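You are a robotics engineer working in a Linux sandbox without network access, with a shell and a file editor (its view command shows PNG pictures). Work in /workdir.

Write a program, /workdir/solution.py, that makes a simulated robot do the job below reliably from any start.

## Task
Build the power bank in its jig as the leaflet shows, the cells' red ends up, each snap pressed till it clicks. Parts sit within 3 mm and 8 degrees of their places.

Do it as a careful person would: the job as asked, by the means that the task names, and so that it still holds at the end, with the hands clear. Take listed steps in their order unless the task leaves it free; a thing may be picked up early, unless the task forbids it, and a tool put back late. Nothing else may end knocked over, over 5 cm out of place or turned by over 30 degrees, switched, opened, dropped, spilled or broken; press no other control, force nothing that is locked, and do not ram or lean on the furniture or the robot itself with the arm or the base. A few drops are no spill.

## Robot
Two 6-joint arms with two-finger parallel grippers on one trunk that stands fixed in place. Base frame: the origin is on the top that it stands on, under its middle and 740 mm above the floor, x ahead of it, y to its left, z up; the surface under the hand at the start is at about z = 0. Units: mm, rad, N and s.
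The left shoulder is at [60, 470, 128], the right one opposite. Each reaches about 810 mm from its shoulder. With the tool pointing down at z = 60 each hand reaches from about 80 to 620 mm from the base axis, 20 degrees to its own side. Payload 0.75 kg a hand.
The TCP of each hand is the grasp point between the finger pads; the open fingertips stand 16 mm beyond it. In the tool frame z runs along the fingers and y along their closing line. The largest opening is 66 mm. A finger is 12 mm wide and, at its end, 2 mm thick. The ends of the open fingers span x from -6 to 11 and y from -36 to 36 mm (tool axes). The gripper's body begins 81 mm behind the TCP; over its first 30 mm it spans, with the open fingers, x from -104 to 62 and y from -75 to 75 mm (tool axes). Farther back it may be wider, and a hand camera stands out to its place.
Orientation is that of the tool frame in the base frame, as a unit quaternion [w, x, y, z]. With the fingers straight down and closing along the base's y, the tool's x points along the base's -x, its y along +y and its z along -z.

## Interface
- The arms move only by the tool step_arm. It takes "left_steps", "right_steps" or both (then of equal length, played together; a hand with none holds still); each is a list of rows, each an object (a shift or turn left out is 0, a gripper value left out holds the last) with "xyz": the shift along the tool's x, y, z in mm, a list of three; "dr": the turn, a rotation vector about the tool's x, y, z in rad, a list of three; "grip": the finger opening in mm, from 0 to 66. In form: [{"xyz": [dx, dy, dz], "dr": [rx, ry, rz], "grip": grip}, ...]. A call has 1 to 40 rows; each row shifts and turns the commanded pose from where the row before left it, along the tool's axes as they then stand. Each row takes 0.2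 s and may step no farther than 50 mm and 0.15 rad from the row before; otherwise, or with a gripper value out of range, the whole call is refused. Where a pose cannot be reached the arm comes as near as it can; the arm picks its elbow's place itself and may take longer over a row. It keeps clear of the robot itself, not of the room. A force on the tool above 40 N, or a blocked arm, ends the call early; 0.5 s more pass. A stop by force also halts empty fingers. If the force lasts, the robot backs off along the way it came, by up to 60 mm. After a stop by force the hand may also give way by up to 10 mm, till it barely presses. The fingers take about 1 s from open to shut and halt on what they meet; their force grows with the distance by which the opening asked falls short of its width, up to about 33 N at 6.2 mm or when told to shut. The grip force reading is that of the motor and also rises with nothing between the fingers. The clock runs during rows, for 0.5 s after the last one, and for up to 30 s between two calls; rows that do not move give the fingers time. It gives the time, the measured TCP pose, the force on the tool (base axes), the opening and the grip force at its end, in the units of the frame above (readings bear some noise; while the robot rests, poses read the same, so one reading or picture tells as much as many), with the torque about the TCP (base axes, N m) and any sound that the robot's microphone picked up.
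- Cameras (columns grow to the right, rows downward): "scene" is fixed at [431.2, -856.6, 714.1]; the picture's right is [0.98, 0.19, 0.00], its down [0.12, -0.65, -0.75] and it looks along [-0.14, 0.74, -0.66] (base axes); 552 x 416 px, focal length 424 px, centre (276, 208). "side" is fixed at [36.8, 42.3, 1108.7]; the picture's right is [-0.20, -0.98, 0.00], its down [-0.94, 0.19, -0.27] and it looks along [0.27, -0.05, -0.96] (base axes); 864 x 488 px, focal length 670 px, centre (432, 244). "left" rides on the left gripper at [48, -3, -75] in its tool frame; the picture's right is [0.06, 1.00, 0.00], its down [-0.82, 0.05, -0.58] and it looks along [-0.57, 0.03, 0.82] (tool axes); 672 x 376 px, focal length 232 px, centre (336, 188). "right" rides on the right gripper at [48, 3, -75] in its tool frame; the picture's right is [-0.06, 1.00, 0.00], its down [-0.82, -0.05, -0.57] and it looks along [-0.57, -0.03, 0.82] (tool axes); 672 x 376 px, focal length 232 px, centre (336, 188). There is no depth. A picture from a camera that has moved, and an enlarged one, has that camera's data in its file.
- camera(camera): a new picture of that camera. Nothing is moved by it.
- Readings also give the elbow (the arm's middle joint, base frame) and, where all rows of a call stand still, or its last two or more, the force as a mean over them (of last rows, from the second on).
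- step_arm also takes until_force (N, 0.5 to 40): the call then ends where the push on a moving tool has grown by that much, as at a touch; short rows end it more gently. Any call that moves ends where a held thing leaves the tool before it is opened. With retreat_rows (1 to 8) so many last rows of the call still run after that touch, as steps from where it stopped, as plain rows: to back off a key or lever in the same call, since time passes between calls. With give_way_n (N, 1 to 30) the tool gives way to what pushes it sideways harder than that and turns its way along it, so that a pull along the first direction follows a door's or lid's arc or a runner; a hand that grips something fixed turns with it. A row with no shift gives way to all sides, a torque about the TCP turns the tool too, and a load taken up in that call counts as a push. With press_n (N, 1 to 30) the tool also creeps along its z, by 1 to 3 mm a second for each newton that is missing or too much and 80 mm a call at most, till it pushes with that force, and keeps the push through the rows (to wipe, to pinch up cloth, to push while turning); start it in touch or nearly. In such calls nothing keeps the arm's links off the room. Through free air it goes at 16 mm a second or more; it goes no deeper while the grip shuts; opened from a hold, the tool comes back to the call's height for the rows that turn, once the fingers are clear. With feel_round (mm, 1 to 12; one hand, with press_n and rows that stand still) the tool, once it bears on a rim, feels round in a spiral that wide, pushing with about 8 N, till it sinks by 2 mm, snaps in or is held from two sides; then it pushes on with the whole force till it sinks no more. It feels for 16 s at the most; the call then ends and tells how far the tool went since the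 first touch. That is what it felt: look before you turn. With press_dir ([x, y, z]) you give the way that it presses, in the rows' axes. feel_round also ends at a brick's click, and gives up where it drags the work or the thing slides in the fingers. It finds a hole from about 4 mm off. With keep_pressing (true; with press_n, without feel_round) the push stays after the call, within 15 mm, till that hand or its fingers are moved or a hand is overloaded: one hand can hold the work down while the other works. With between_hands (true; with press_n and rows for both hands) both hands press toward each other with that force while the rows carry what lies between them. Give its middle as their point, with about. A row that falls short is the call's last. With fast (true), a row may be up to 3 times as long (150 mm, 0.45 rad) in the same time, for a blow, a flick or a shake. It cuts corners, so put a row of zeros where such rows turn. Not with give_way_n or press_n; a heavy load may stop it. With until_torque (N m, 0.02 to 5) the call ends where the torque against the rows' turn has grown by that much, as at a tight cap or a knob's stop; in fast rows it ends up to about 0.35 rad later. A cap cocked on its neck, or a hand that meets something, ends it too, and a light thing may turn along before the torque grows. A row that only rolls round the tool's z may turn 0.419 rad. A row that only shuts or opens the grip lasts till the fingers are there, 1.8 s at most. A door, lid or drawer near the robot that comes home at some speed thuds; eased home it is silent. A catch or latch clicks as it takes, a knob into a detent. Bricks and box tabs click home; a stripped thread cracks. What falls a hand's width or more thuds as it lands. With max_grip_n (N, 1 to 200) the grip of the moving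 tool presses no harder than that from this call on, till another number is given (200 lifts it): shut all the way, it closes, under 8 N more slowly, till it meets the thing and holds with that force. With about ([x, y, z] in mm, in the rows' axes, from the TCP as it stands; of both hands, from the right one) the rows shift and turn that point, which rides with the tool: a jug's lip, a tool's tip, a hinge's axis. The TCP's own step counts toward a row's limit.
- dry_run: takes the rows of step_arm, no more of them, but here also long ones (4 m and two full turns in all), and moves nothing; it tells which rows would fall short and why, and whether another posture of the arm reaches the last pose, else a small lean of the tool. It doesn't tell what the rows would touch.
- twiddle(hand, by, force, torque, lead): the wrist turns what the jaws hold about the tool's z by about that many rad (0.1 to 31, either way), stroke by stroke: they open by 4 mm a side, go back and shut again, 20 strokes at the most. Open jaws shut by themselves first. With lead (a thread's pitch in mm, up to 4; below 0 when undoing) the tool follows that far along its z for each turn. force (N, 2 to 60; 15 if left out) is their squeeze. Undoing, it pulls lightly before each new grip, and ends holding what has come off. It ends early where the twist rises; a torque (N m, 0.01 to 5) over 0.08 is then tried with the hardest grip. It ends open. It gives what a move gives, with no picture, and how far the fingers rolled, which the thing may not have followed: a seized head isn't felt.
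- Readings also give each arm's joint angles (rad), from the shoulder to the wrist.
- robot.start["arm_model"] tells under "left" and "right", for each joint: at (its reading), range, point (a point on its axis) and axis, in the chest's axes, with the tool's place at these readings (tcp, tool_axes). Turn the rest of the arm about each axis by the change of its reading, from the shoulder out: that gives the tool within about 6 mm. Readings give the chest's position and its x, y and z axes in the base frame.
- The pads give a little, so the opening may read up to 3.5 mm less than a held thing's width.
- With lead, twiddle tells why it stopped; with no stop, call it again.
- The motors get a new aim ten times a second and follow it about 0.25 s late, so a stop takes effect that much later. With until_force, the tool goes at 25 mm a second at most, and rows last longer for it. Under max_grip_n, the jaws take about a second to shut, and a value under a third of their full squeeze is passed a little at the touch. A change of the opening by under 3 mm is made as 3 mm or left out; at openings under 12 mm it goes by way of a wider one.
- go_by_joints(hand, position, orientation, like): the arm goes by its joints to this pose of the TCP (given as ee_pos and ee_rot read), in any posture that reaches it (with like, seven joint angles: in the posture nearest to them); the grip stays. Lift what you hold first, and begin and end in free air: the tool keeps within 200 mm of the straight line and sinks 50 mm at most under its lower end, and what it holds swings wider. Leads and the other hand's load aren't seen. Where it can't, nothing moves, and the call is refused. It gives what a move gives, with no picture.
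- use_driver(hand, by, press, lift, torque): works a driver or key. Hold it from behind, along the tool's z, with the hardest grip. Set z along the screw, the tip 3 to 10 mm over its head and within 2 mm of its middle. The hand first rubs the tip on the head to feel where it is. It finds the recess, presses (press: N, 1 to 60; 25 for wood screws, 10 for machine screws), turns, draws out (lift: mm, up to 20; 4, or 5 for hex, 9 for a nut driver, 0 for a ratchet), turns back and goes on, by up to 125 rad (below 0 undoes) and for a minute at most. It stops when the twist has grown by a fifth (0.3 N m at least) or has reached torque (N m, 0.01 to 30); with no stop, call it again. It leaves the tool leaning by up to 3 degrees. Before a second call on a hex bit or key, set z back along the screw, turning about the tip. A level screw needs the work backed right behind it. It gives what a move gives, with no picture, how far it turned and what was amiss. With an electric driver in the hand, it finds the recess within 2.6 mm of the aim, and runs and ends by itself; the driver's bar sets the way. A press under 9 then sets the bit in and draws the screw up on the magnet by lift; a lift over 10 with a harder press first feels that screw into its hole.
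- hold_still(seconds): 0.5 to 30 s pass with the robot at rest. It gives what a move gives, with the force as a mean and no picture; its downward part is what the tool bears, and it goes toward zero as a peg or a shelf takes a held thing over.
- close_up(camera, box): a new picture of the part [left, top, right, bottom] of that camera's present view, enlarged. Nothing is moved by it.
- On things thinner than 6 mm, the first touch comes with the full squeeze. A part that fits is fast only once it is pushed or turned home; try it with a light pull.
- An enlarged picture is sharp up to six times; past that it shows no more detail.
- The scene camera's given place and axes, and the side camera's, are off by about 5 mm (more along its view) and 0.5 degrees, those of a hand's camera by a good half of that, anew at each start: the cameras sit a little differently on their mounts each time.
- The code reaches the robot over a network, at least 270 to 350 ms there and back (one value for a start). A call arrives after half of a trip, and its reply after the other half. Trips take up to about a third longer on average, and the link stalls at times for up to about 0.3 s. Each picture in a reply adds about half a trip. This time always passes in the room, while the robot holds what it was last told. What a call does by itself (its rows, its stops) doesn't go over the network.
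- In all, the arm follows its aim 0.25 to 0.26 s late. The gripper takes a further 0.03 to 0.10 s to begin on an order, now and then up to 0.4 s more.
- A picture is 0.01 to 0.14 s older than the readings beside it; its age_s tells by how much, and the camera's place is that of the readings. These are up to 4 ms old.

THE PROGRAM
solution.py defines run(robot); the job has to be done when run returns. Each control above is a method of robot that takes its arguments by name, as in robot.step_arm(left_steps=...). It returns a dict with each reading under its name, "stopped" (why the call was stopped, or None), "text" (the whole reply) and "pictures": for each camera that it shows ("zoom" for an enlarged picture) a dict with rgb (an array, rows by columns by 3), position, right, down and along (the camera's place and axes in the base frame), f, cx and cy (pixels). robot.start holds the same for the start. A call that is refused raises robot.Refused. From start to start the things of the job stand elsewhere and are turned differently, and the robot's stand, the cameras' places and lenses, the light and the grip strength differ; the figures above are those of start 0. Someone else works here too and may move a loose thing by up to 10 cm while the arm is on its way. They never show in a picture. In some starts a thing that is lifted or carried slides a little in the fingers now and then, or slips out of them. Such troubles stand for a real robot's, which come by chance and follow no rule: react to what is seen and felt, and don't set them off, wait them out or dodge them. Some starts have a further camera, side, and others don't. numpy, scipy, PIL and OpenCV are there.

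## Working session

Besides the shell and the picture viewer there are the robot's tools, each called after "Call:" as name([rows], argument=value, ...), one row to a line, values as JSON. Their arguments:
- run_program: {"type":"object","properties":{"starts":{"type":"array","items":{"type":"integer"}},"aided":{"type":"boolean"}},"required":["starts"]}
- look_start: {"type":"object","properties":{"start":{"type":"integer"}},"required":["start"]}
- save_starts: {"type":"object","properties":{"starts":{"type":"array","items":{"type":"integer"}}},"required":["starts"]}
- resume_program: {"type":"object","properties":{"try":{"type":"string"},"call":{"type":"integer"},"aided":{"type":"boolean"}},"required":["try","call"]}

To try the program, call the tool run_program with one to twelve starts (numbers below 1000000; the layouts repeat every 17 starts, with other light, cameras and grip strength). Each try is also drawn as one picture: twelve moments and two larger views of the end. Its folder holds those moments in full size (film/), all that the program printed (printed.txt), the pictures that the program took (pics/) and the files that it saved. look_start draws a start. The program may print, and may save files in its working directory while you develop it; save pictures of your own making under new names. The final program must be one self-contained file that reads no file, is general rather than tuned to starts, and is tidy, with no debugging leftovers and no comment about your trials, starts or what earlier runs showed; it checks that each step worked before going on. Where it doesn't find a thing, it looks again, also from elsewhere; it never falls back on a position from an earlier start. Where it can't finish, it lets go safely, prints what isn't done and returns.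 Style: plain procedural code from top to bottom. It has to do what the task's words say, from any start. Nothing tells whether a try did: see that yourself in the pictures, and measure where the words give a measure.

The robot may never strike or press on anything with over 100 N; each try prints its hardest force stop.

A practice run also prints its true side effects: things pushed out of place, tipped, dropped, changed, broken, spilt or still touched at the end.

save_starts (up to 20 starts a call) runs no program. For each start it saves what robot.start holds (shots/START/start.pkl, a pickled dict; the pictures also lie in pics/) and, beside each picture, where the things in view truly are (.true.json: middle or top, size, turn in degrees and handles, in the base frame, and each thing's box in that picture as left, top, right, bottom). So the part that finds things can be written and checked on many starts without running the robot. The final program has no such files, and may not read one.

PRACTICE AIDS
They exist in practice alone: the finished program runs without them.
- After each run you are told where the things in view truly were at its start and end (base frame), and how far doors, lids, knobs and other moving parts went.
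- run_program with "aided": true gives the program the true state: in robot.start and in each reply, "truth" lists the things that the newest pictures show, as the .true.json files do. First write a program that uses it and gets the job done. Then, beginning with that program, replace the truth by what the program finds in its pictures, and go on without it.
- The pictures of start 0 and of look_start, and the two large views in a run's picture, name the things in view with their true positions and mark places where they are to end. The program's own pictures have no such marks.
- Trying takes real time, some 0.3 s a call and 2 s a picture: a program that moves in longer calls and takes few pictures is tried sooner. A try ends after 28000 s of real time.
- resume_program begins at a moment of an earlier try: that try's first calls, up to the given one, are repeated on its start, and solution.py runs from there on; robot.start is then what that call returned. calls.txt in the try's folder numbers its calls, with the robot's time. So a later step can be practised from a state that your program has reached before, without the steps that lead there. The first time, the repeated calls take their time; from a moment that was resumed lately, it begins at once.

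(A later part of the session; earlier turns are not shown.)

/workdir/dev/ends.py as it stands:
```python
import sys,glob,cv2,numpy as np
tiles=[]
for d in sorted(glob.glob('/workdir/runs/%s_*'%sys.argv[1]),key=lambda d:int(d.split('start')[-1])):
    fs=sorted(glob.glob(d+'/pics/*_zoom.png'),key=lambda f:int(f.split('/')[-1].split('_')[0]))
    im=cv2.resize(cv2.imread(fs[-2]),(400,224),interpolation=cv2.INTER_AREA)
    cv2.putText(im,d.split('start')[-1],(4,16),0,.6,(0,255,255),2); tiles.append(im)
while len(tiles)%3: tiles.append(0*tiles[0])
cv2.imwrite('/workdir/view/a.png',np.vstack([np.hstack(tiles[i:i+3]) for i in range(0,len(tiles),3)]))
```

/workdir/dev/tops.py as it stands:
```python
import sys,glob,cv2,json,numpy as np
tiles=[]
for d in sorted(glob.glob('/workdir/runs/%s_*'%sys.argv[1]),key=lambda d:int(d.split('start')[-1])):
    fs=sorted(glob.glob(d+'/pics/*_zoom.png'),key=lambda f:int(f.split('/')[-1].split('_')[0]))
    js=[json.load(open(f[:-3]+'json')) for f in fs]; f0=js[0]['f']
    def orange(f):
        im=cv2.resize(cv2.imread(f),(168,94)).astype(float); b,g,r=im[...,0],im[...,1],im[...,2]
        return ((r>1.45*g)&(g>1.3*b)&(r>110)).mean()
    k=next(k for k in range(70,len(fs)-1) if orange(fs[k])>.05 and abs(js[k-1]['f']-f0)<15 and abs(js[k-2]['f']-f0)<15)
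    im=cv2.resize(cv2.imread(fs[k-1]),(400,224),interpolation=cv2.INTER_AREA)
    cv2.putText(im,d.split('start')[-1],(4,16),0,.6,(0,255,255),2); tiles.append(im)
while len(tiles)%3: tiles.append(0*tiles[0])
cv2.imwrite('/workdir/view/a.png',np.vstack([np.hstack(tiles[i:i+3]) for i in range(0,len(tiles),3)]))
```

View /workdir/view/ends036.png

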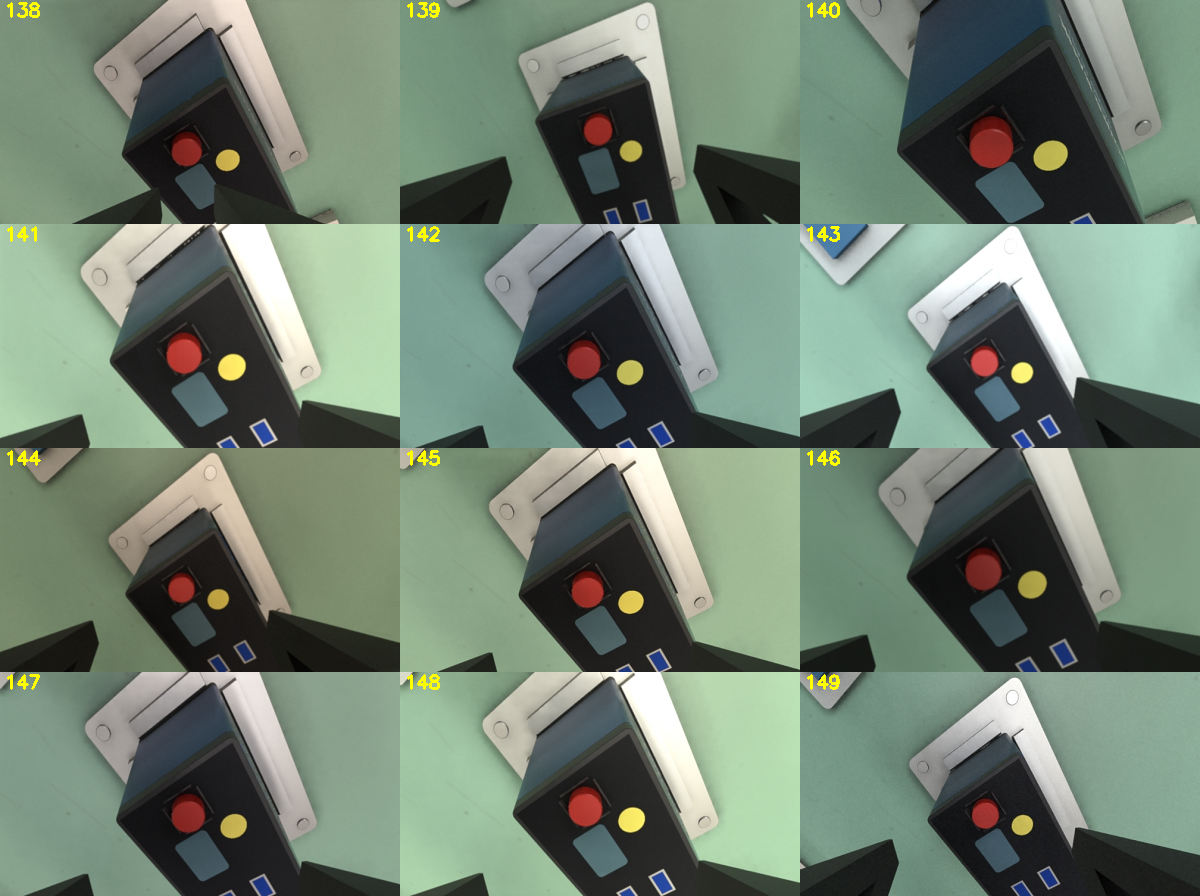

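View /workdir/view/tops036.png

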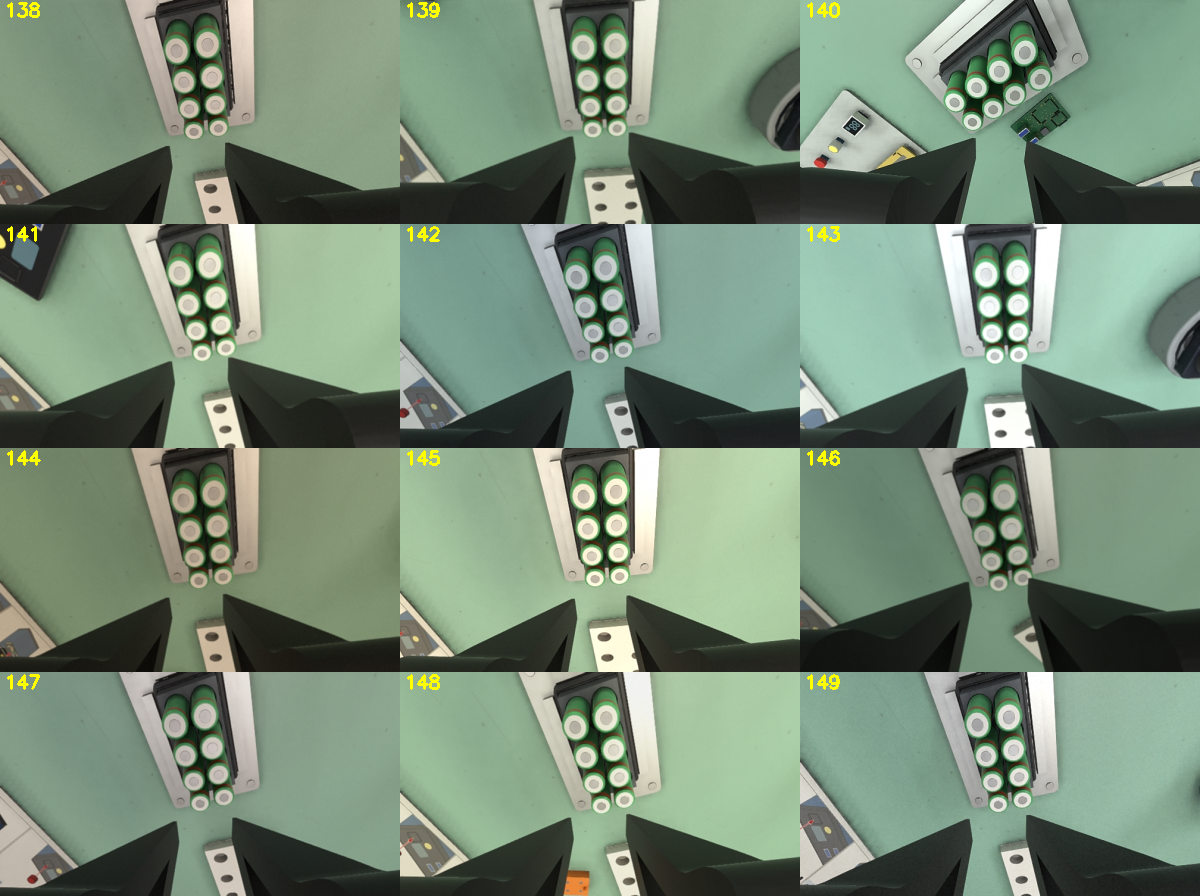

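Call:
run_program(starts=[150,151,152,153,154,155,156,157,158,159,160,161])

```text
start 150: the program ran to its end; ended at 1138 s after 625 calls; force stops 0; side effects: none; picture: runs/037_start150/film.png
truly, at the start (base frame, mm): round cell middle [287.0, 69.0, 33.0], turned -92.0 degrees; round cell middle [320.0, 109.0, 33.0], turned -91.0 degrees; round cell middle [424.0, 257.0, 33.0], turned -70.0 degrees; round cell middle [378.0, 124.0, 33.0], turned -86.0 degrees; round cell middle [117.0, -44.0, 33.0], turned 29.0 degrees; round cell middle [129.0, 38.0, 33.0], turned -70.0 degrees; round cell middle [403.0, 175.0, 33.0], turned 16.0 degrees; round cell middle [123.0, 276.0, 33.0], turned 53.0 degrees; lower cell spacer middle [33.0, 126.0, 13.0], turned -22.0 degrees; upper cell spacer middle [205.0, 356.0, 11.0], turned -160.0 degrees; contact plate middle [300.0, -248.0, 14.0], turned -85.0 degrees; charging circuit middle [419.0, -165.0, 8.0], turned 109.0 degrees; charge display middle [224.0, -224.0, 18.0], turned -85.0 degrees; torch emitter middle [228.0, -273.0, 18.0], turned -85.0 degrees; blue sleeve middle [-43.0, -196.0, 28.0], turned 47.0 degrees; top cap middle [380.0, 30.0, 8.0], turned -36.0 degrees
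truly, at the end (base frame, mm): round cell middle [205.0, -81.0, 42.0], turned -74.0 degrees; round cell middle [226.0, -17.0, 42.0], turned -114.0 degrees; round cell middle [226.0, -38.0, 42.0], turned -93.0 degrees; round cell middle [226.0, -81.0, 42.0], turned -110.0 degrees; round cell middle [204.0, -17.0, 42.0], turned 21.0 degrees; round cell middle [204.0, -38.0, 42.0], turned -51.0 degrees; round cell middle [226.0, -60.0, 42.0], turned -14.0 degrees; round cell middle [204.0, -60.0, 42.0], turned 7.0 degrees; lower cell spacer middle [215.0, -49.0, 23.0], turned -90.0 degrees; upper cell spacer middle [215.0, -49.0, 74.0], turned -90.0 degrees; contact plate middle [215.0, -48.0, 80.0], turned -90.0 degrees; charging circuit middle [215.0, -48.0, 89.0], turned -90.0 degrees; charge display middle [222.0, -61.0, 89.0], turned -90.0 degrees; torch emitter middle [203.0, -67.0, 89.0], turned -15.0 degrees; blue sleeve middle [215.0, -49.0, 58.0], turned -90.0 degrees; top cap middle [215.0, -49.0, 102.0], turned -90.0 degrees
The power bank is built.

start 151: the program ran to its end; ended at 1622 s after 908 calls; force stops 5, the hardest at 42 N; side effects: none; picture: runs/037_start151/film.png
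truly, at the start (base frame, mm): round cell middle [550.0, 306.0, 33.0], turned -45.0 degrees; round cell middle [243.0, 79.0, 33.0], turned 40.0 degrees; round cell middle [493.0, 77.0, 33.0], turned 143.0 degrees; round cell middle [157.0, 7.0, 33.0], turned -159.0 degrees; round cell middle [213.0, 144.0, 33.0], turned -172.0 degrees; round cell middle [384.0, 156.0, 33.0], turned -13.0 degrees; round cell middle [110.0, 190.0, 33.0], turned 123.0 degrees; round cell middle [195.0, 28.0, 33.0], turned -12.0 degrees; lower cell spacer middle [415.0, 76.0, 13.0], turned -54.0 degrees; upper cell spacer middle [396.0, 469.0, 11.0], turned -117.0 degrees; contact plate middle [367.0, -98.0, 14.0], turned -90.0 degrees; charging circuit middle [183.0, -207.0, 8.0], turned -178.0 degrees; charge display middle [293.0, -67.0, 18.0], turned -90.0 degrees; torch emitter middle [293.0, -117.0, 18.0], turned -90.0 degrees; blue sleeve middle [502.0, -201.0, 28.0], turned 70.0 degrees; top cap middle [231.0, -358.0, 8.0], turned 26.0 degrees
truly, at the end (base frame, mm): round cell middle [325.0, 61.0, 42.0], turned -94.0 degrees; round cell middle [325.0, 40.0, 42.0], turned 57.0 degrees; round cell middle [325.0, 19.0, 42.0], turned 147.0 degrees; round cell middle [304.0, 61.0, 42.0], turned -145.0 degrees; round cell middle [304.0, 40.0, 42.0], turned 164.0 degrees; round cell middle [325.0, 82.0, 42.0], turned 53.0 degrees; round cell middle [304.0, 82.0, 42.0], turned 147.0 degrees; round cell middle [304.0, 19.0, 42.0], turned -33.0 degrees; lower cell spacer middle [315.0, 50.0, 23.0], turned -90.0 degrees; upper cell spacer middle [314.0, 50.0, 74.0], turned 90.0 degrees; contact plate middle [315.0, 50.0, 80.0], turned -90.0 degrees; charging circuit middle [315.0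, 50.0, 89.0], turned -89.0 degrees; charge display middle [322.0, 38.0, 89.0], turned -89.0 degrees; torch emitter middle [303.0, 31.0, 89.0], turned -104.0 degrees; blue sleeve middle [314.0, 51.0, 58.0], turned 90.0 degrees; top cap middle [314.0, 51.0, 102.0], turned -90.0 degrees
The power bank is built.

start 152: the program ran to its end; ended at 1331 s after 753 calls; force stops 1, the hardest at 42 N; side effects: none; picture: runs/037_start152/film.png
truly, at the start (base frame, mm): round cell middle [205.0, 206.0, 33.0], turned 27.0 degrees; round cell middle [364.0, 177.0, 33.0], turned -171.0 degrees; round cell middle [123.0, -35.0, 33.0], turned 49.0 degrees; round cell middle [373.0, 235.0, 33.0], turned -82.0 degrees; round cell middle [403.0, 185.0, 33.0], turned -57.0 degrees; round cell middle [161.0, 279.0, 33.0], turned 69.0 degrees; round cell middle [148.0, 86.0, 33.0], turned -43.0 degrees; round cell middle [373.0, 354.0, 33.0], turned -18.0 degrees; lower cell spacer middle [457.0, 368.0, 13.0], turned -80.0 degrees; upper cell spacer middle [423.0, 75.0, 11.0], turned 90.0 degrees; contact plate middle [337.0, -95.0, 14.0], turned -90.0 degrees; charging circuit middle [163.0, -240.0, 8.0], turned -20.0 degrees; charge display middle [264.0, -63.0, 18.0], turned -90.0 degrees; torch emitter middle [263.0, -113.0, 18.0], turned -90.0 degrees; blue sleeve middle [483.0, -229.0, 28.0], turned -110.0 degrees; top cap middle [337.0, -214.0, 14.0], turned -90.0 degrees
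truly, at the end (base frame, mm): round cell middle [275.0, 89.0, 42.0], turned 68.0 degrees; round cell middle [275.0, 110.0, 42.0], turned 176.0 degrees; round cell middle [275.0, 67.0, 42.0], turned 98.0 degrees; round cell middle [275.0, 132.0, 42.0], turned -22.0 degrees; round cell middle [254.0, 110.0, 42.0], turned -122.0 degrees; round cell middle [253.0, 68.0, 42.0], turned 35.0 degrees; round cell middle [253.0, 132.0, 42.0], turned -20.0 degrees; round cell middle [253.0, 88.0, 42.0], turned -100.0 degrees; lower cell spacer middle [264.0, 100.0, 23.0], turned -90.0 degrees; upper cell spacer middle [264.0, 99.0, 74.0], turned 90.0 degrees; contact plate middle [264.0, 100.0, 80.0], turned -90.0 degrees; charging circuit middle [264.0, 100.0, 89.0], turned -89.0 degrees; charge display middle [271.0, 87.0, 89.0], turned -89.0 degrees; torch emitter middle [252.0, 80.0, 89.0], turned -89.0 degrees; blue sleeve middle [265.0, 100.0, 58.0], turned -90.0 degrees; top cap middle [265.0, 100.0, 102.0], turned -90.0 degrees
The power bank is built.

start 153: the program ran to its end; ended at 1310 s after 717 calls; force stops 0; side effects: none; picture: runs/037_start153/film.png
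truly, at the start (base frame, mm): round cell middle [364.0, 40.0, 33.0], turned 65.0 degrees; round cell middle [174.0, -39.0, 33.0], turned 133.0 degrees; round cell middle [113.0, -165.0, 33.0], turned 7.0 degrees; round cell middle [354.0, -38.0, 33.0], turned 136.0 degrees; round cell middle [336.0, 125.0, 33.0], turned -76.0 degrees; round cell middle [294.0, 343.0, 33.0], turned 125.0 degrees; round cell middle [552.0, 160.0, 33.0], turned -55.0 degrees; round cell middle [183.0, 5.0, 33.0], turned -178.0 degrees; lower cell spacer middle [423.0, 104.0, 13.0], turned 166.0 degrees; upper cell spacer middle [373.0, 265.0, 11.0], turned -130.0 degrees; contact plate middle [339.0, -266.0, 14.0], turned -84.0 degrees; charging circuit middle [476.0, -296.0, 8.0], turned 67.0 degrees; charge display middle [262.0, -243.0, 18.0], turned -84.0 degrees; torch emitter middle [267.0, -292.0, 18.0], turned -84.0 degrees; blue sleeve middle [511.0, -422.0, 28.0], turned 22.0 degrees; top cap middle [430.0, -49.0, 8.0], turned -85.0 degrees
truly, at the end (base frame, mm): round cell middle [254.0, -132.0, 42.0], turned 103.0 degrees; round cell middle [254.0, -89.0, 42.0], turned 141.0 degrees; round cell middle [254.0, -68.0, 42.0], turned -14.0 degrees; round cell middle [254.0, -111.0, 42.0], turned 174.0 degrees; round cell middle [276.0, -68.0, 42.0], turned -77.0 degrees; round cell middle [276.0, -111.0, 42.0], turned 93.0 degrees; round cell middle [276.0, -89.0, 42.0], turned -101.0 degrees; round cell middle [276.0, -132.0, 42.0], turned -33.0 degrees; lower cell spacer middle [265.0, -100.0, 23.0], turned 90.0 degrees; upper cell spacer middle [265.0, -100.0, 74.0], turned -90.0 degrees; contact plate middle [266.0, -99.0, 80.0], turned -90.0 degrees; charging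 circuit middle [266.0, -99.0, 89.0], turned -89.0 degrees; charge display middle [273.0, -112.0, 89.0], turned -90.0 degrees; torch emitter middle [254.0, -118.0, 89.0], turned -29.0 degrees; blue sleeve middle [265.0, -100.0, 58.0], turned 90.0 degrees; top cap middle [265.0, -100.0, 102.0], turned -90.0 degrees
The power bank is built.

start 154: the program ran to its end; ended at 1246 s after 679 calls; force stops 0; side effects: none; picture: runs/037_start154/film.png
truly, at the start (base frame, mm): round cell middle [127.0, 125.0, 33.0], turned -135.0 degrees; round cell middle [137.0, 181.0, 33.0], turned -147.0 degrees; round cell middle [336.0, 215.0, 33.0], turned -125.0 degrees; round cell middle [336.0, -88.0, 33.0], turned -24.0 degrees; round cell middle [461.0, 52.0, 33.0], turned -91.0 degrees; round cell middle [354.0, 25.0, 33.0], turned 5.0 degrees; round cell middle [485.0, -33.0, 33.0], turned -51.0 degrees; round cell middle [436.0, -35.0, 33.0], turned 117.0 degrees; lower cell spacer middle [351.0, 343.0, 13.0], turned 6.0 degrees; upper cell spacer middle [432.0, 180.0, 11.0], turned 141.0 degrees; contact plate middle [310.0, -294.0, 14.0], turned -89.0 degrees; charging circuit middle [343.0, -156.0, 11.0], turned 20.0 degrees; charge display middle [236.0, -264.0, 18.0], turned -89.0 degrees; torch emitter middle [237.0, -314.0, 18.0], turned -89.0 degrees; blue sleeve middle [418.0, -258.0, 28.0], turned -174.0 degrees; top cap middle [141.0, -114.0, 8.0], turned -59.0 degrees
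truly, at the end (base frame, mm): round cell middle [255.0, -132.0, 42.0], turned -113.0 degrees; round cell middle [276.0, -110.0, 42.0], turned -129.0 degrees; round cell middle [276.0, -89.0, 42.0], turned -147.0 degrees; round cell middle [254.0, -68.0, 42.0], turned -10.0 degrees; round cell middle [276.0, -132.0, 42.0], turned -110.0 degrees; round cell middle [254.0, -111.0, 42.0], turned 30.0 degrees; round cell middle [275.0, -67.0, 42.0], turned -81.0 degrees; round cell middle [254.0, -90.0, 42.0], turned 171.0 degrees; lower cell spacer middle [265.0, -100.0, 23.0], turned -89.0 degrees; upper cell spacer middle [265.0, -100.0, 74.0], turned 91.0 degrees; contact plate middle [266.0, -99.0, 80.0], turned -89.0 degrees; charging circuit middle [266.0, -99.0, 89.0], turned -90.0 degrees; charge display middle [273.0, -112.0, 89.0], turned -90.0 degrees; torch emitter middle [254.0, -118.0, 89.0], turned -30.0 degrees; blue sleeve middle [265.0, -100.0, 58.0], turned -89.0 degrees; top cap middle [265.0, -100.0, 102.0], turned -89.0 degrees
The power bank is built.

start 155: the program ran to its end; ended at 1434 s after 815 calls; force stops 0; side effects: none; picture: runs/037_start155/film.png
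truly, at the start (base frame, mm): round cell middle [244.0, 45.0, 33.0], turned -40.0 degrees; round cell middle [407.0, 110.0, 33.0], turned 161.0 degrees; round cell middle [189.0, 157.0, 33.0], turned 120.0 degrees; round cell middle [230.0, -46.0, 9.0], turned 91.0 degrees; round cell middle [423.0, 40.0, 33.0], turned -30.0 degrees; round cell middle [391.0, -55.0, 33.0], turned 5.0 degrees; round cell middle [512.0, 22.0, 33.0], turned 2.0 degrees; round cell middle [396.0, 239.0, 33.0], turned -127.0 degrees; lower cell spacer middle [483.0, -62.0, 13.0], turned -164.0 degrees; upper cell spacer middle [385.0, 413.0, 11.0], turned 125.0 degrees; contact plate middle [287.0, -161.0, 14.0], turned -58.0 degrees; charging circuit middle [255.0, -331.0, 14.0], turned -38.0 degrees; charge display middle [207.0, -174.0, 18.0], turned -58.0 degrees; torch emitter middle [234.0, -216.0, 18.0], turned -58.0 degrees; blue sleeve middle [546.0, -259.0, 28.0], turned -65.0 degrees; top cap middle [350.0, -263.0, 14.0], turned -58.0 degrees
truly, at the end (base frame, mm): round cell middle [305.0, -32.0, 42.0], turned -20.0 degrees; round cell middle [325.0, 31.0, 42.0], turned -147.0 degrees; round cell middle [305.0, 31.0, 42.0], turned 133.0 degrees; round cell middle [325.0, -33.0, 42.0], turned 79.0 degrees; round cell middle [325.0, 10.0, 42.0], turned -55.0 degrees; round cell middle [305.0, -11.0, 42.0], turned 43.0 degrees; round cell middle [325.0, -11.0, 42.0], turned -29.0 degrees; round cell middle [304.0, 10.0, 42.0], turned 171.0 degrees; lower cell spacer middle [315.0, -1.0, 23.0], turned -90.0 degrees; upper cell spacer middle [315.0, -1.0, 74.0], turned 90.0 degrees; contact plate middle [316.0, -1.0, 80.0], turned -90.0 degrees; charging circuit middle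 [316.0, -1.0, 89.0], turned -90.0 degrees; charge display middle [323.0, -14.0, 89.0], turned -90.0 degrees; torch emitter middle [304.0, -20.0, 89.0], turned -38.0 degrees; blue sleeve middle [315.0, -1.0, 58.0], turned 90.0 degrees; top cap middle [315.0, -1.0, 102.0], turned -90.0 degrees
The power bank is built.

start 156: the program ran to its end; ended at 1223 s after 685 calls; force stops 0; side effects: none; picture: runs/037_start156/film.png
truly, at the start (base frame, mm): round cell middle [74.0, -43.0, 33.0], turned -25.0 degrees; round cell middle [285.0, 246.0, 33.0], turned -76.0 degrees; round cell middle [343.0, 215.0, 33.0], turned 156.0 degrees; round cell middle [410.0, 284.0, 33.0], turned -147.0 degrees; round cell middle [342.0, 146.0, 33.0], turned -58.0 degrees; round cell middle [75.0, 280.0, 33.0], turned -18.0 degrees; round cell middle [86.0, 150.0, 33.0], turned 118.0 degrees; round cell middle [107.0, -123.0, 33.0], turned 145.0 degrees; lower cell spacer middle [325.0, -37.0, 13.0], turned 105.0 degrees; upper cell spacer middle [300.0, 371.0, 11.0], turned 117.0 degrees; contact plate middle [266.0, -216.0, 14.0], turned -90.0 degrees; charging circuit middle [125.0, -200.0, 8.0], turned 29.0 degrees; charge display middle [192.0, -184.0, 18.0], turned -90.0 degrees; torch emitter middle [192.0, -234.0, 18.0], turned -90.0 degrees; blue sleeve middle [413.0, -410.0, 28.0], turned 31.0 degrees; top cap middle [361.0, -160.0, 8.0], turned -101.0 degrees
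truly, at the end (base frame, mm): round cell middle [206.0, -17.0, 42.0], turned 18.0 degrees; round cell middle [226.0, -17.0, 42.0], turned -107.0 degrees; round cell middle [226.0, -38.0, 42.0], turned 85.0 degrees; round cell middle [206.0, -81.0, 42.0], turned 146.0 degrees; round cell middle [226.0, -81.0, 42.0], turned -83.0 degrees; round cell middle [226.0, -60.0, 42.0], turned 122.0 degrees; round cell middle [205.0, -60.0, 42.0], turned 106.0 degrees; round cell middle [205.0, -39.0, 42.0], turned 148.0 degrees; lower cell spacer middle [216.0, -49.0, 23.0], turned 90.0 degrees; upper cell spacer middle [216.0, -49.0, 74.0], turned 90.0 degrees; contact plate middle [217.0, -49.0, 80.0], turned -90.0 degrees; charging circuit middle [217.0, -49.0, 89.0], turned -90.0 degrees; charge display middle [224.0, -62.0, 89.0], turned -90.0 degrees; torch emitter middle [205.0, -68.0, 89.0], turned -105.0 degrees; blue sleeve middle [216.0, -49.0, 58.0], turned 90.0 degrees; top cap middle [216.0, -49.0, 102.0], turned -90.0 degrees
The power bank is built.

start 157: the program ran to its end; ended at 1127 s after 641 calls; force stops 0; side effects: none; picture: runs/037_start157/film.png
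truly, at the start (base frame, mm): round cell middle [533.0, 247.0, 33.0], turned 94.0 degrees; round cell middle [536.0, 142.0, 33.0], turned 83.0 degrees; round cell middle [515.0, 49.0, 33.0], turned 69.0 degrees; round cell middle [227.0, 65.0, 33.0], turned -158.0 degrees; round cell middle [397.0, 401.0, 33.0], turned 155.0 degrees; round cell middle [469.0, 46.0, 33.0], turned -148.0 degrees; round cell middle [198.0, 415.0, 33.0], turned -167.0 degrees; round cell middle [168.0, 118.0, 33.0], turned -162.0 degrees; lower cell spacer middle [487.0, -46.0, 13.0], turned 72.0 degrees; upper cell spacer middle [456.0, 299.0, 11.0], turned -5.0 degrees; contact plate middle [352.0, -144.0, 14.0], turned -86.0 degrees; charging circuit middle [401.0, 53.0, 8.0], turned 100.0 degrees; charge display middle [275.0, -118.0, 18.0], turned -86.0 degrees; torch emitter middle [279.0, -167.0, 18.0], turned -86.0 degrees; blue sleeve middle [503.0, -224.0, 28.0], turned 6.0 degrees; top cap middle [188.0, -254.0, 8.0], turned -109.0 degrees
truly, at the end (base frame, mm): round cell middle [304.0, 18.0, 42.0], turned 32.0 degrees; round cell middle [325.0, 60.0, 42.0], turned 56.0 degrees; round cell middle [326.0, 17.0, 42.0], turned 69.0 degrees; round cell middle [304.0, 81.0, 42.0], turned -148.0 degrees; round cell middle [304.0, 60.0, 42.0], turned 72.0 degrees; round cell middle [325.0, 38.0, 42.0], turned -146.0 degrees; round cell middle [326.0, 81.0, 42.0], turned -92.0 degrees; round cell middle [304.0, 39.0, 42.0], turned 172.0 degrees; lower cell spacer middle [315.0, 50.0, 23.0], turned 90.0 degrees; upper cell spacer middle [315.0, 50.0, 74.0], turned -90.0 degrees; contact plate middle [314.0, 50.0, 80.0], turned -90.0 degrees; charging circuit middle [314.0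, 50.0, 89.0], turned -89.0 degrees; charge display middle [321.0, 37.0, 89.0], turned -90.0 degrees; torch emitter middle [302.0, 30.0, 89.0], turned -90.0 degrees; blue sleeve middle [314.0, 49.0, 58.0], turned -90.0 degrees; top cap middle [314.0, 49.0, 102.0], turned -90.0 degrees
The power bank is built.

start 158: the program ran to its end; ended at 1372 s after 719 calls; force stops 0; side effects: none; picture: runs/037_start158/film.png
truly, at the start (base frame, mm): round cell middle [131.0, 100.0, 33.0], turned 77.0 degrees; round cell middle [478.0, 208.0, 33.0], turned -104.0 degrees; round cell middle [355.0, 58.0, 33.0], turned -66.0 degrees; round cell middle [131.0, 237.0, 33.0], turned 117.0 degrees; round cell middle [487.0, 20.0, 33.0], turned -18.0 degrees; round cell middle [159.0, -64.0, 33.0], turned -159.0 degrees; round cell middle [199.0, 8.0, 33.0], turned 142.0 degrees; round cell middle [417.0, -1.0, 33.0], turned 174.0 degrees; lower cell spacer middle [457.0, 99.0, 13.0], turned 93.0 degrees; upper cell spacer middle [393.0, 342.0, 11.0], turned 102.0 degrees; contact plate middle [284.0, -223.0, 14.0], turned -116.0 degrees; charging circuit middle [115.0, -270.0, 8.0], turned -129.0 degrees; charge display middle [231.0, -163.0, 18.0], turned -116.0 degrees; torch emitter middle [209.0, -208.0, 18.0], turned -116.0 degrees; blue sleeve middle [442.0, -359.0, 28.0], turned 136.0 degrees; top cap middle [449.0, -126.0, 8.0], turned 34.0 degrees
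truly, at the end (base frame, mm): round cell middle [304.0, -60.0, 42.0], turned 73.0 degrees; round cell middle [326.0, -60.0, 42.0], turned -123.0 degrees; round cell middle [326.0, -38.0, 42.0], turned -60.0 degrees; round cell middle [326.0, -17.0, 42.0], turned 152.0 degrees; round cell middle [326.0, -82.0, 42.0], turned -58.0 degrees; round cell middle [305.0, -39.0, 42.0], turned -145.0 degrees; round cell middle [304.0, -17.0, 42.0], turned 131.0 degrees; round cell middle [304.0, -82.0, 42.0], turned -148.0 degrees; lower cell spacer middle [315.0, -49.0, 23.0], turned 90.0 degrees; upper cell spacer middle [315.0, -49.0, 74.0], turned 90.0 degrees; contact plate middle [315.0, -49.0, 80.0], turned -90.0 degrees; charging circuit middle [315.0, -49.0, 89.0], turned -91.0 degrees; charge display middle [322.0, -62.0, 89.0], turned -91.0 degrees; blue sleeve middle [315.0, -50.0, 58.0], turned -90.0 degrees; top cap middle [315.0, -50.0, 102.0], turned -90.0 degrees; power knob middle [316.0, -86.0, 112.0], turned -113.0 degrees
The power bank is built.

start 159: the program ran to its end; ended at 1339 s after 724 calls; force stops 0; side effects: none; picture: runs/037_start159/film.png
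truly, at the start (base frame, mm): round cell middle [192.0, 27.0, 33.0], turned -38.0 degrees; round cell middle [391.0, -55.0, 33.0], turned 104.0 degrees; round cell middle [227.0, 151.0, 33.0], turned 27.0 degrees; round cell middle [123.0, 10.0, 33.0], turned 61.0 degrees; round cell middle [391.0, 72.0, 33.0], turned 80.0 degrees; round cell middle [223.0, -57.0, 33.0], turned 105.0 degrees; round cell middle [476.0, -56.0, 33.0], turned -179.0 degrees; round cell middle [231.0, -124.0, 33.0], turned -88.0 degrees; lower cell spacer middle [464.0, 61.0, 13.0], turned -78.0 degrees; upper cell spacer middle [498.0, 279.0, 11.0], turned -97.0 degrees; contact plate middle [274.0, -247.0, 14.0], turned -81.0 degrees; charging circuit middle [289.0, -379.0, 20.0], turned 124.0 degrees; charge display middle [196.0, -226.0, 18.0], turned -81.0 degrees; torch emitter middle [203.0, -276.0, 18.0], turned -81.0 degrees; blue sleeve middle [464.0, -347.0, 28.0], turned -110.0 degrees; top cap middle [430.0, -195.0, 8.0], turned -117.0 degrees
truly, at the end (base frame, mm): round cell middle [304.0, -19.0, 42.0], turned -56.0 degrees; round cell middle [327.0, -18.0, 42.0], turned 79.0 degrees; round cell middle [326.0, -83.0, 42.0], turned 16.0 degrees; round cell middle [305.0, -82.0, 42.0], turned 61.0 degrees; round cell middle [326.0, -62.0, 42.0], turned 59.0 degrees; round cell middle [305.0, -61.0, 42.0], turned 131.0 degrees; round cell middle [326.0, -40.0, 42.0], turned -168.0 degrees; round cell middle [305.0, -40.0, 42.0], turned -50.0 degrees; lower cell spacer middle [316.0, -50.0, 23.0], turned -90.0 degrees; upper cell spacer middle [315.0, -50.0, 74.0], turned -90.0 degrees; contact plate middle [316.0, -50.0, 80.0], turned -90.0 degrees; charging circuit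 middle [316.0, -50.0, 89.0], turned -89.0 degrees; charge display middle [323.0, -63.0, 89.0], turned -89.0 degrees; blue sleeve middle [315.0, -51.0, 58.0], turned 90.0 degrees; top cap middle [315.0, -51.0, 102.0], turned -90.0 degrees; power knob middle [315.0, -87.0, 112.0], turned -47.0 degrees
The power bank is built.

start 160: the program ran to its end; ended at 1217 s after 669 calls; force stops 0; side effects: none; picture: runs/037_start160/film.png
truly, at the start (base frame, mm): round cell middle [127.0, -28.0, 33.0], turned -121.0 degrees; round cell middle [384.0, 223.0, 33.0], turned 32.0 degrees; round cell middle [344.0, 114.0, 33.0], turned -28.0 degrees; round cell middle [319.0, -1.0, 33.0], turned 102.0 degrees; round cell middle [133.0, 52.0, 33.0], turned -170.0 degrees; round cell middle [362.0, -51.0, 33.0], turned -128.0 degrees; round cell middle [314.0, 206.0, 33.0], turned -79.0 degrees; round cell middle [403.0, -15.0, 33.0], turned -174.0 degrees; lower cell spacer middle [80.0, 163.0, 13.0], turned -9.0 degrees; upper cell spacer middle [19.0, 317.0, 11.0], turned 92.0 degrees; contact plate middle [266.0, -216.0, 14.0], turned -90.0 degrees; charging circuit middle [373.0, -193.0, 8.0], turned -44.0 degrees; charge display middle [192.0, -184.0, 18.0], turned -90.0 degrees; torch emitter middle [192.0, -234.0, 18.0], turned -90.0 degrees; blue sleeve middle [429.0, -421.0, 28.0], turned -141.0 degrees; top cap middle [65.0, -302.0, 8.0], turned -34.0 degrees
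truly, at the end (base frame, mm): round cell middle [204.0, -17.0, 42.0], turned -135.0 degrees; round cell middle [226.0, -38.0, 42.0], turned 4.0 degrees; round cell middle [226.0, -81.0, 42.0], turned -57.0 degrees; round cell middle [204.0, -82.0, 42.0], turned 132.0 degrees; round cell middle [204.0, -38.0, 42.0], turned -163.0 degrees; round cell middle [204.0, -60.0, 42.0], turned -89.0 degrees; round cell middle [226.0, -17.0, 42.0], turned -65.0 degrees; round cell middle [226.0, -60.0, 42.0], turned -149.0 degrees; lower cell spacer middle [215.0, -49.0, 23.0], turned -90.0 degrees; upper cell spacer middle [215.0, -49.0, 74.0], turned 90.0 degrees; contact plate middle [216.0, -49.0, 80.0], turned -90.0 degrees; charging circuit middle [216.0, -49.0, 89.0], turned -90.0 degrees; charge display middle [223.0, -62.0, 89.0], turned -90.0 degrees; torch emitter middle [204.0, -68.0, 89.0], turned -105.0 degrees; blue sleeve middle [215.0, -49.0, 58.0], turned 90.0 degrees; top cap middle [215.0, -49.0, 102.0], turned -90.0 degrees
The power bank is built.

start 161: the program ran to its end; ended at 1285 s after 691 calls; force stops 0; side effects: none; picture: runs/037_start161/film.png
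truly, at the start (base frame, mm): round cell middle [63.0, 92.0, 33.0], turned 79.0 degrees; round cell middle [157.0, -70.0, 33.0], turned 67.0 degrees; round cell middle [92.0, -24.0, 33.0], turned -12.0 degrees; round cell middle [367.0, -88.0, 33.0], turned -42.0 degrees; round cell middle [466.0, 108.0, 33.0], turned 28.0 degrees; round cell middle [387.0, 7.0, 33.0], turned -155.0 degrees; round cell middle [108.0, 238.0, 33.0], turned 170.0 degrees; round cell middle [399.0, 186.0, 33.0], turned 124.0 degrees; lower cell spacer middle [488.0, 324.0, 13.0], turned -18.0 degrees; upper cell spacer middle [392.0, 242.0, 11.0], turned 176.0 degrees; contact plate middle [299.0, -227.0, 14.0], turned -91.0 degrees; charging circuit middle [139.0, -193.0, 8.0], turned 48.0 degrees; charge display middle [225.0, -195.0, 18.0], turned -91.0 degrees; torch emitter middle [225.0, -245.0, 18.0], turned -91.0 degrees; blue sleeve middle [421.0, -204.0, 28.0], turned -151.0 degrees; top cap middle [387.0, -487.0, 8.0], turned 63.0 degrees
truly, at the end (base frame, mm): round cell middle [255.0, -82.0, 42.0], turned 86.0 degrees; round cell middle [255.0, -39.0, 42.0], turned 81.0 degrees; round cell middle [255.0, -60.0, 42.0], turned 53.0 degrees; round cell middle [255.0, -17.0, 42.0], turned -30.0 degrees; round cell middle [276.0, -81.0, 42.0], turned -11.0 degrees; round cell middle [276.0, -17.0, 42.0], turned 172.0 degrees; round cell middle [276.0, -39.0, 42.0], turned -144.0 degrees; round cell middle [276.0, -60.0, 42.0], turned 109.0 degrees; lower cell spacer middle [266.0, -49.0, 23.0], turned -90.0 degrees; upper cell spacer middle [266.0, -49.0, 74.0], turned 90.0 degrees; contact plate middle [266.0, -48.0, 80.0], turned -90.0 degrees; charging circuit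 middle [266.0, -48.0, 89.0], turned -89.0 degrees; charge display middle [273.0, -61.0, 89.0], turned -90.0 degrees; torch emitter middle [255.0, -67.0, 89.0], turned -120.0 degrees; blue sleeve middle [266.0, -49.0, 58.0], turned 90.0 degrees; top cap middle [266.0, -49.0, 102.0], turned -90.0 degrees
The power bank is built.
```

```bash
cd /workdir && cmp solution.py solution_036.py && echo same && export OPENBLAS_NUM_THREADS=1 && python3 dev/ends.py 037 && cp view/a.png view/ends037.png && python3 dev/tops.py 037 && cp view/a.png view/tops037.png; ls runs/037_start151; for s in 151 152; do echo == $s; cat runs/037_start$s/printed.txt | tail -5; grep -n -i -E "stop|force|thud|left the" runs/037_start$s/calls.txt | head -20; done; head -5 runs/037_start151/calls.txt
```

```text
same
calls.txt
film
film.png
pics
printed.txt
solution.py
== 151
The power bank is built.
== 152
The power bank is built.
1 1.0 s go_by_joints
2 5.7 s step_arm
3 6.7 s go_by_joints
4 10.8 s step_arm
5 11.2 s close_up
```

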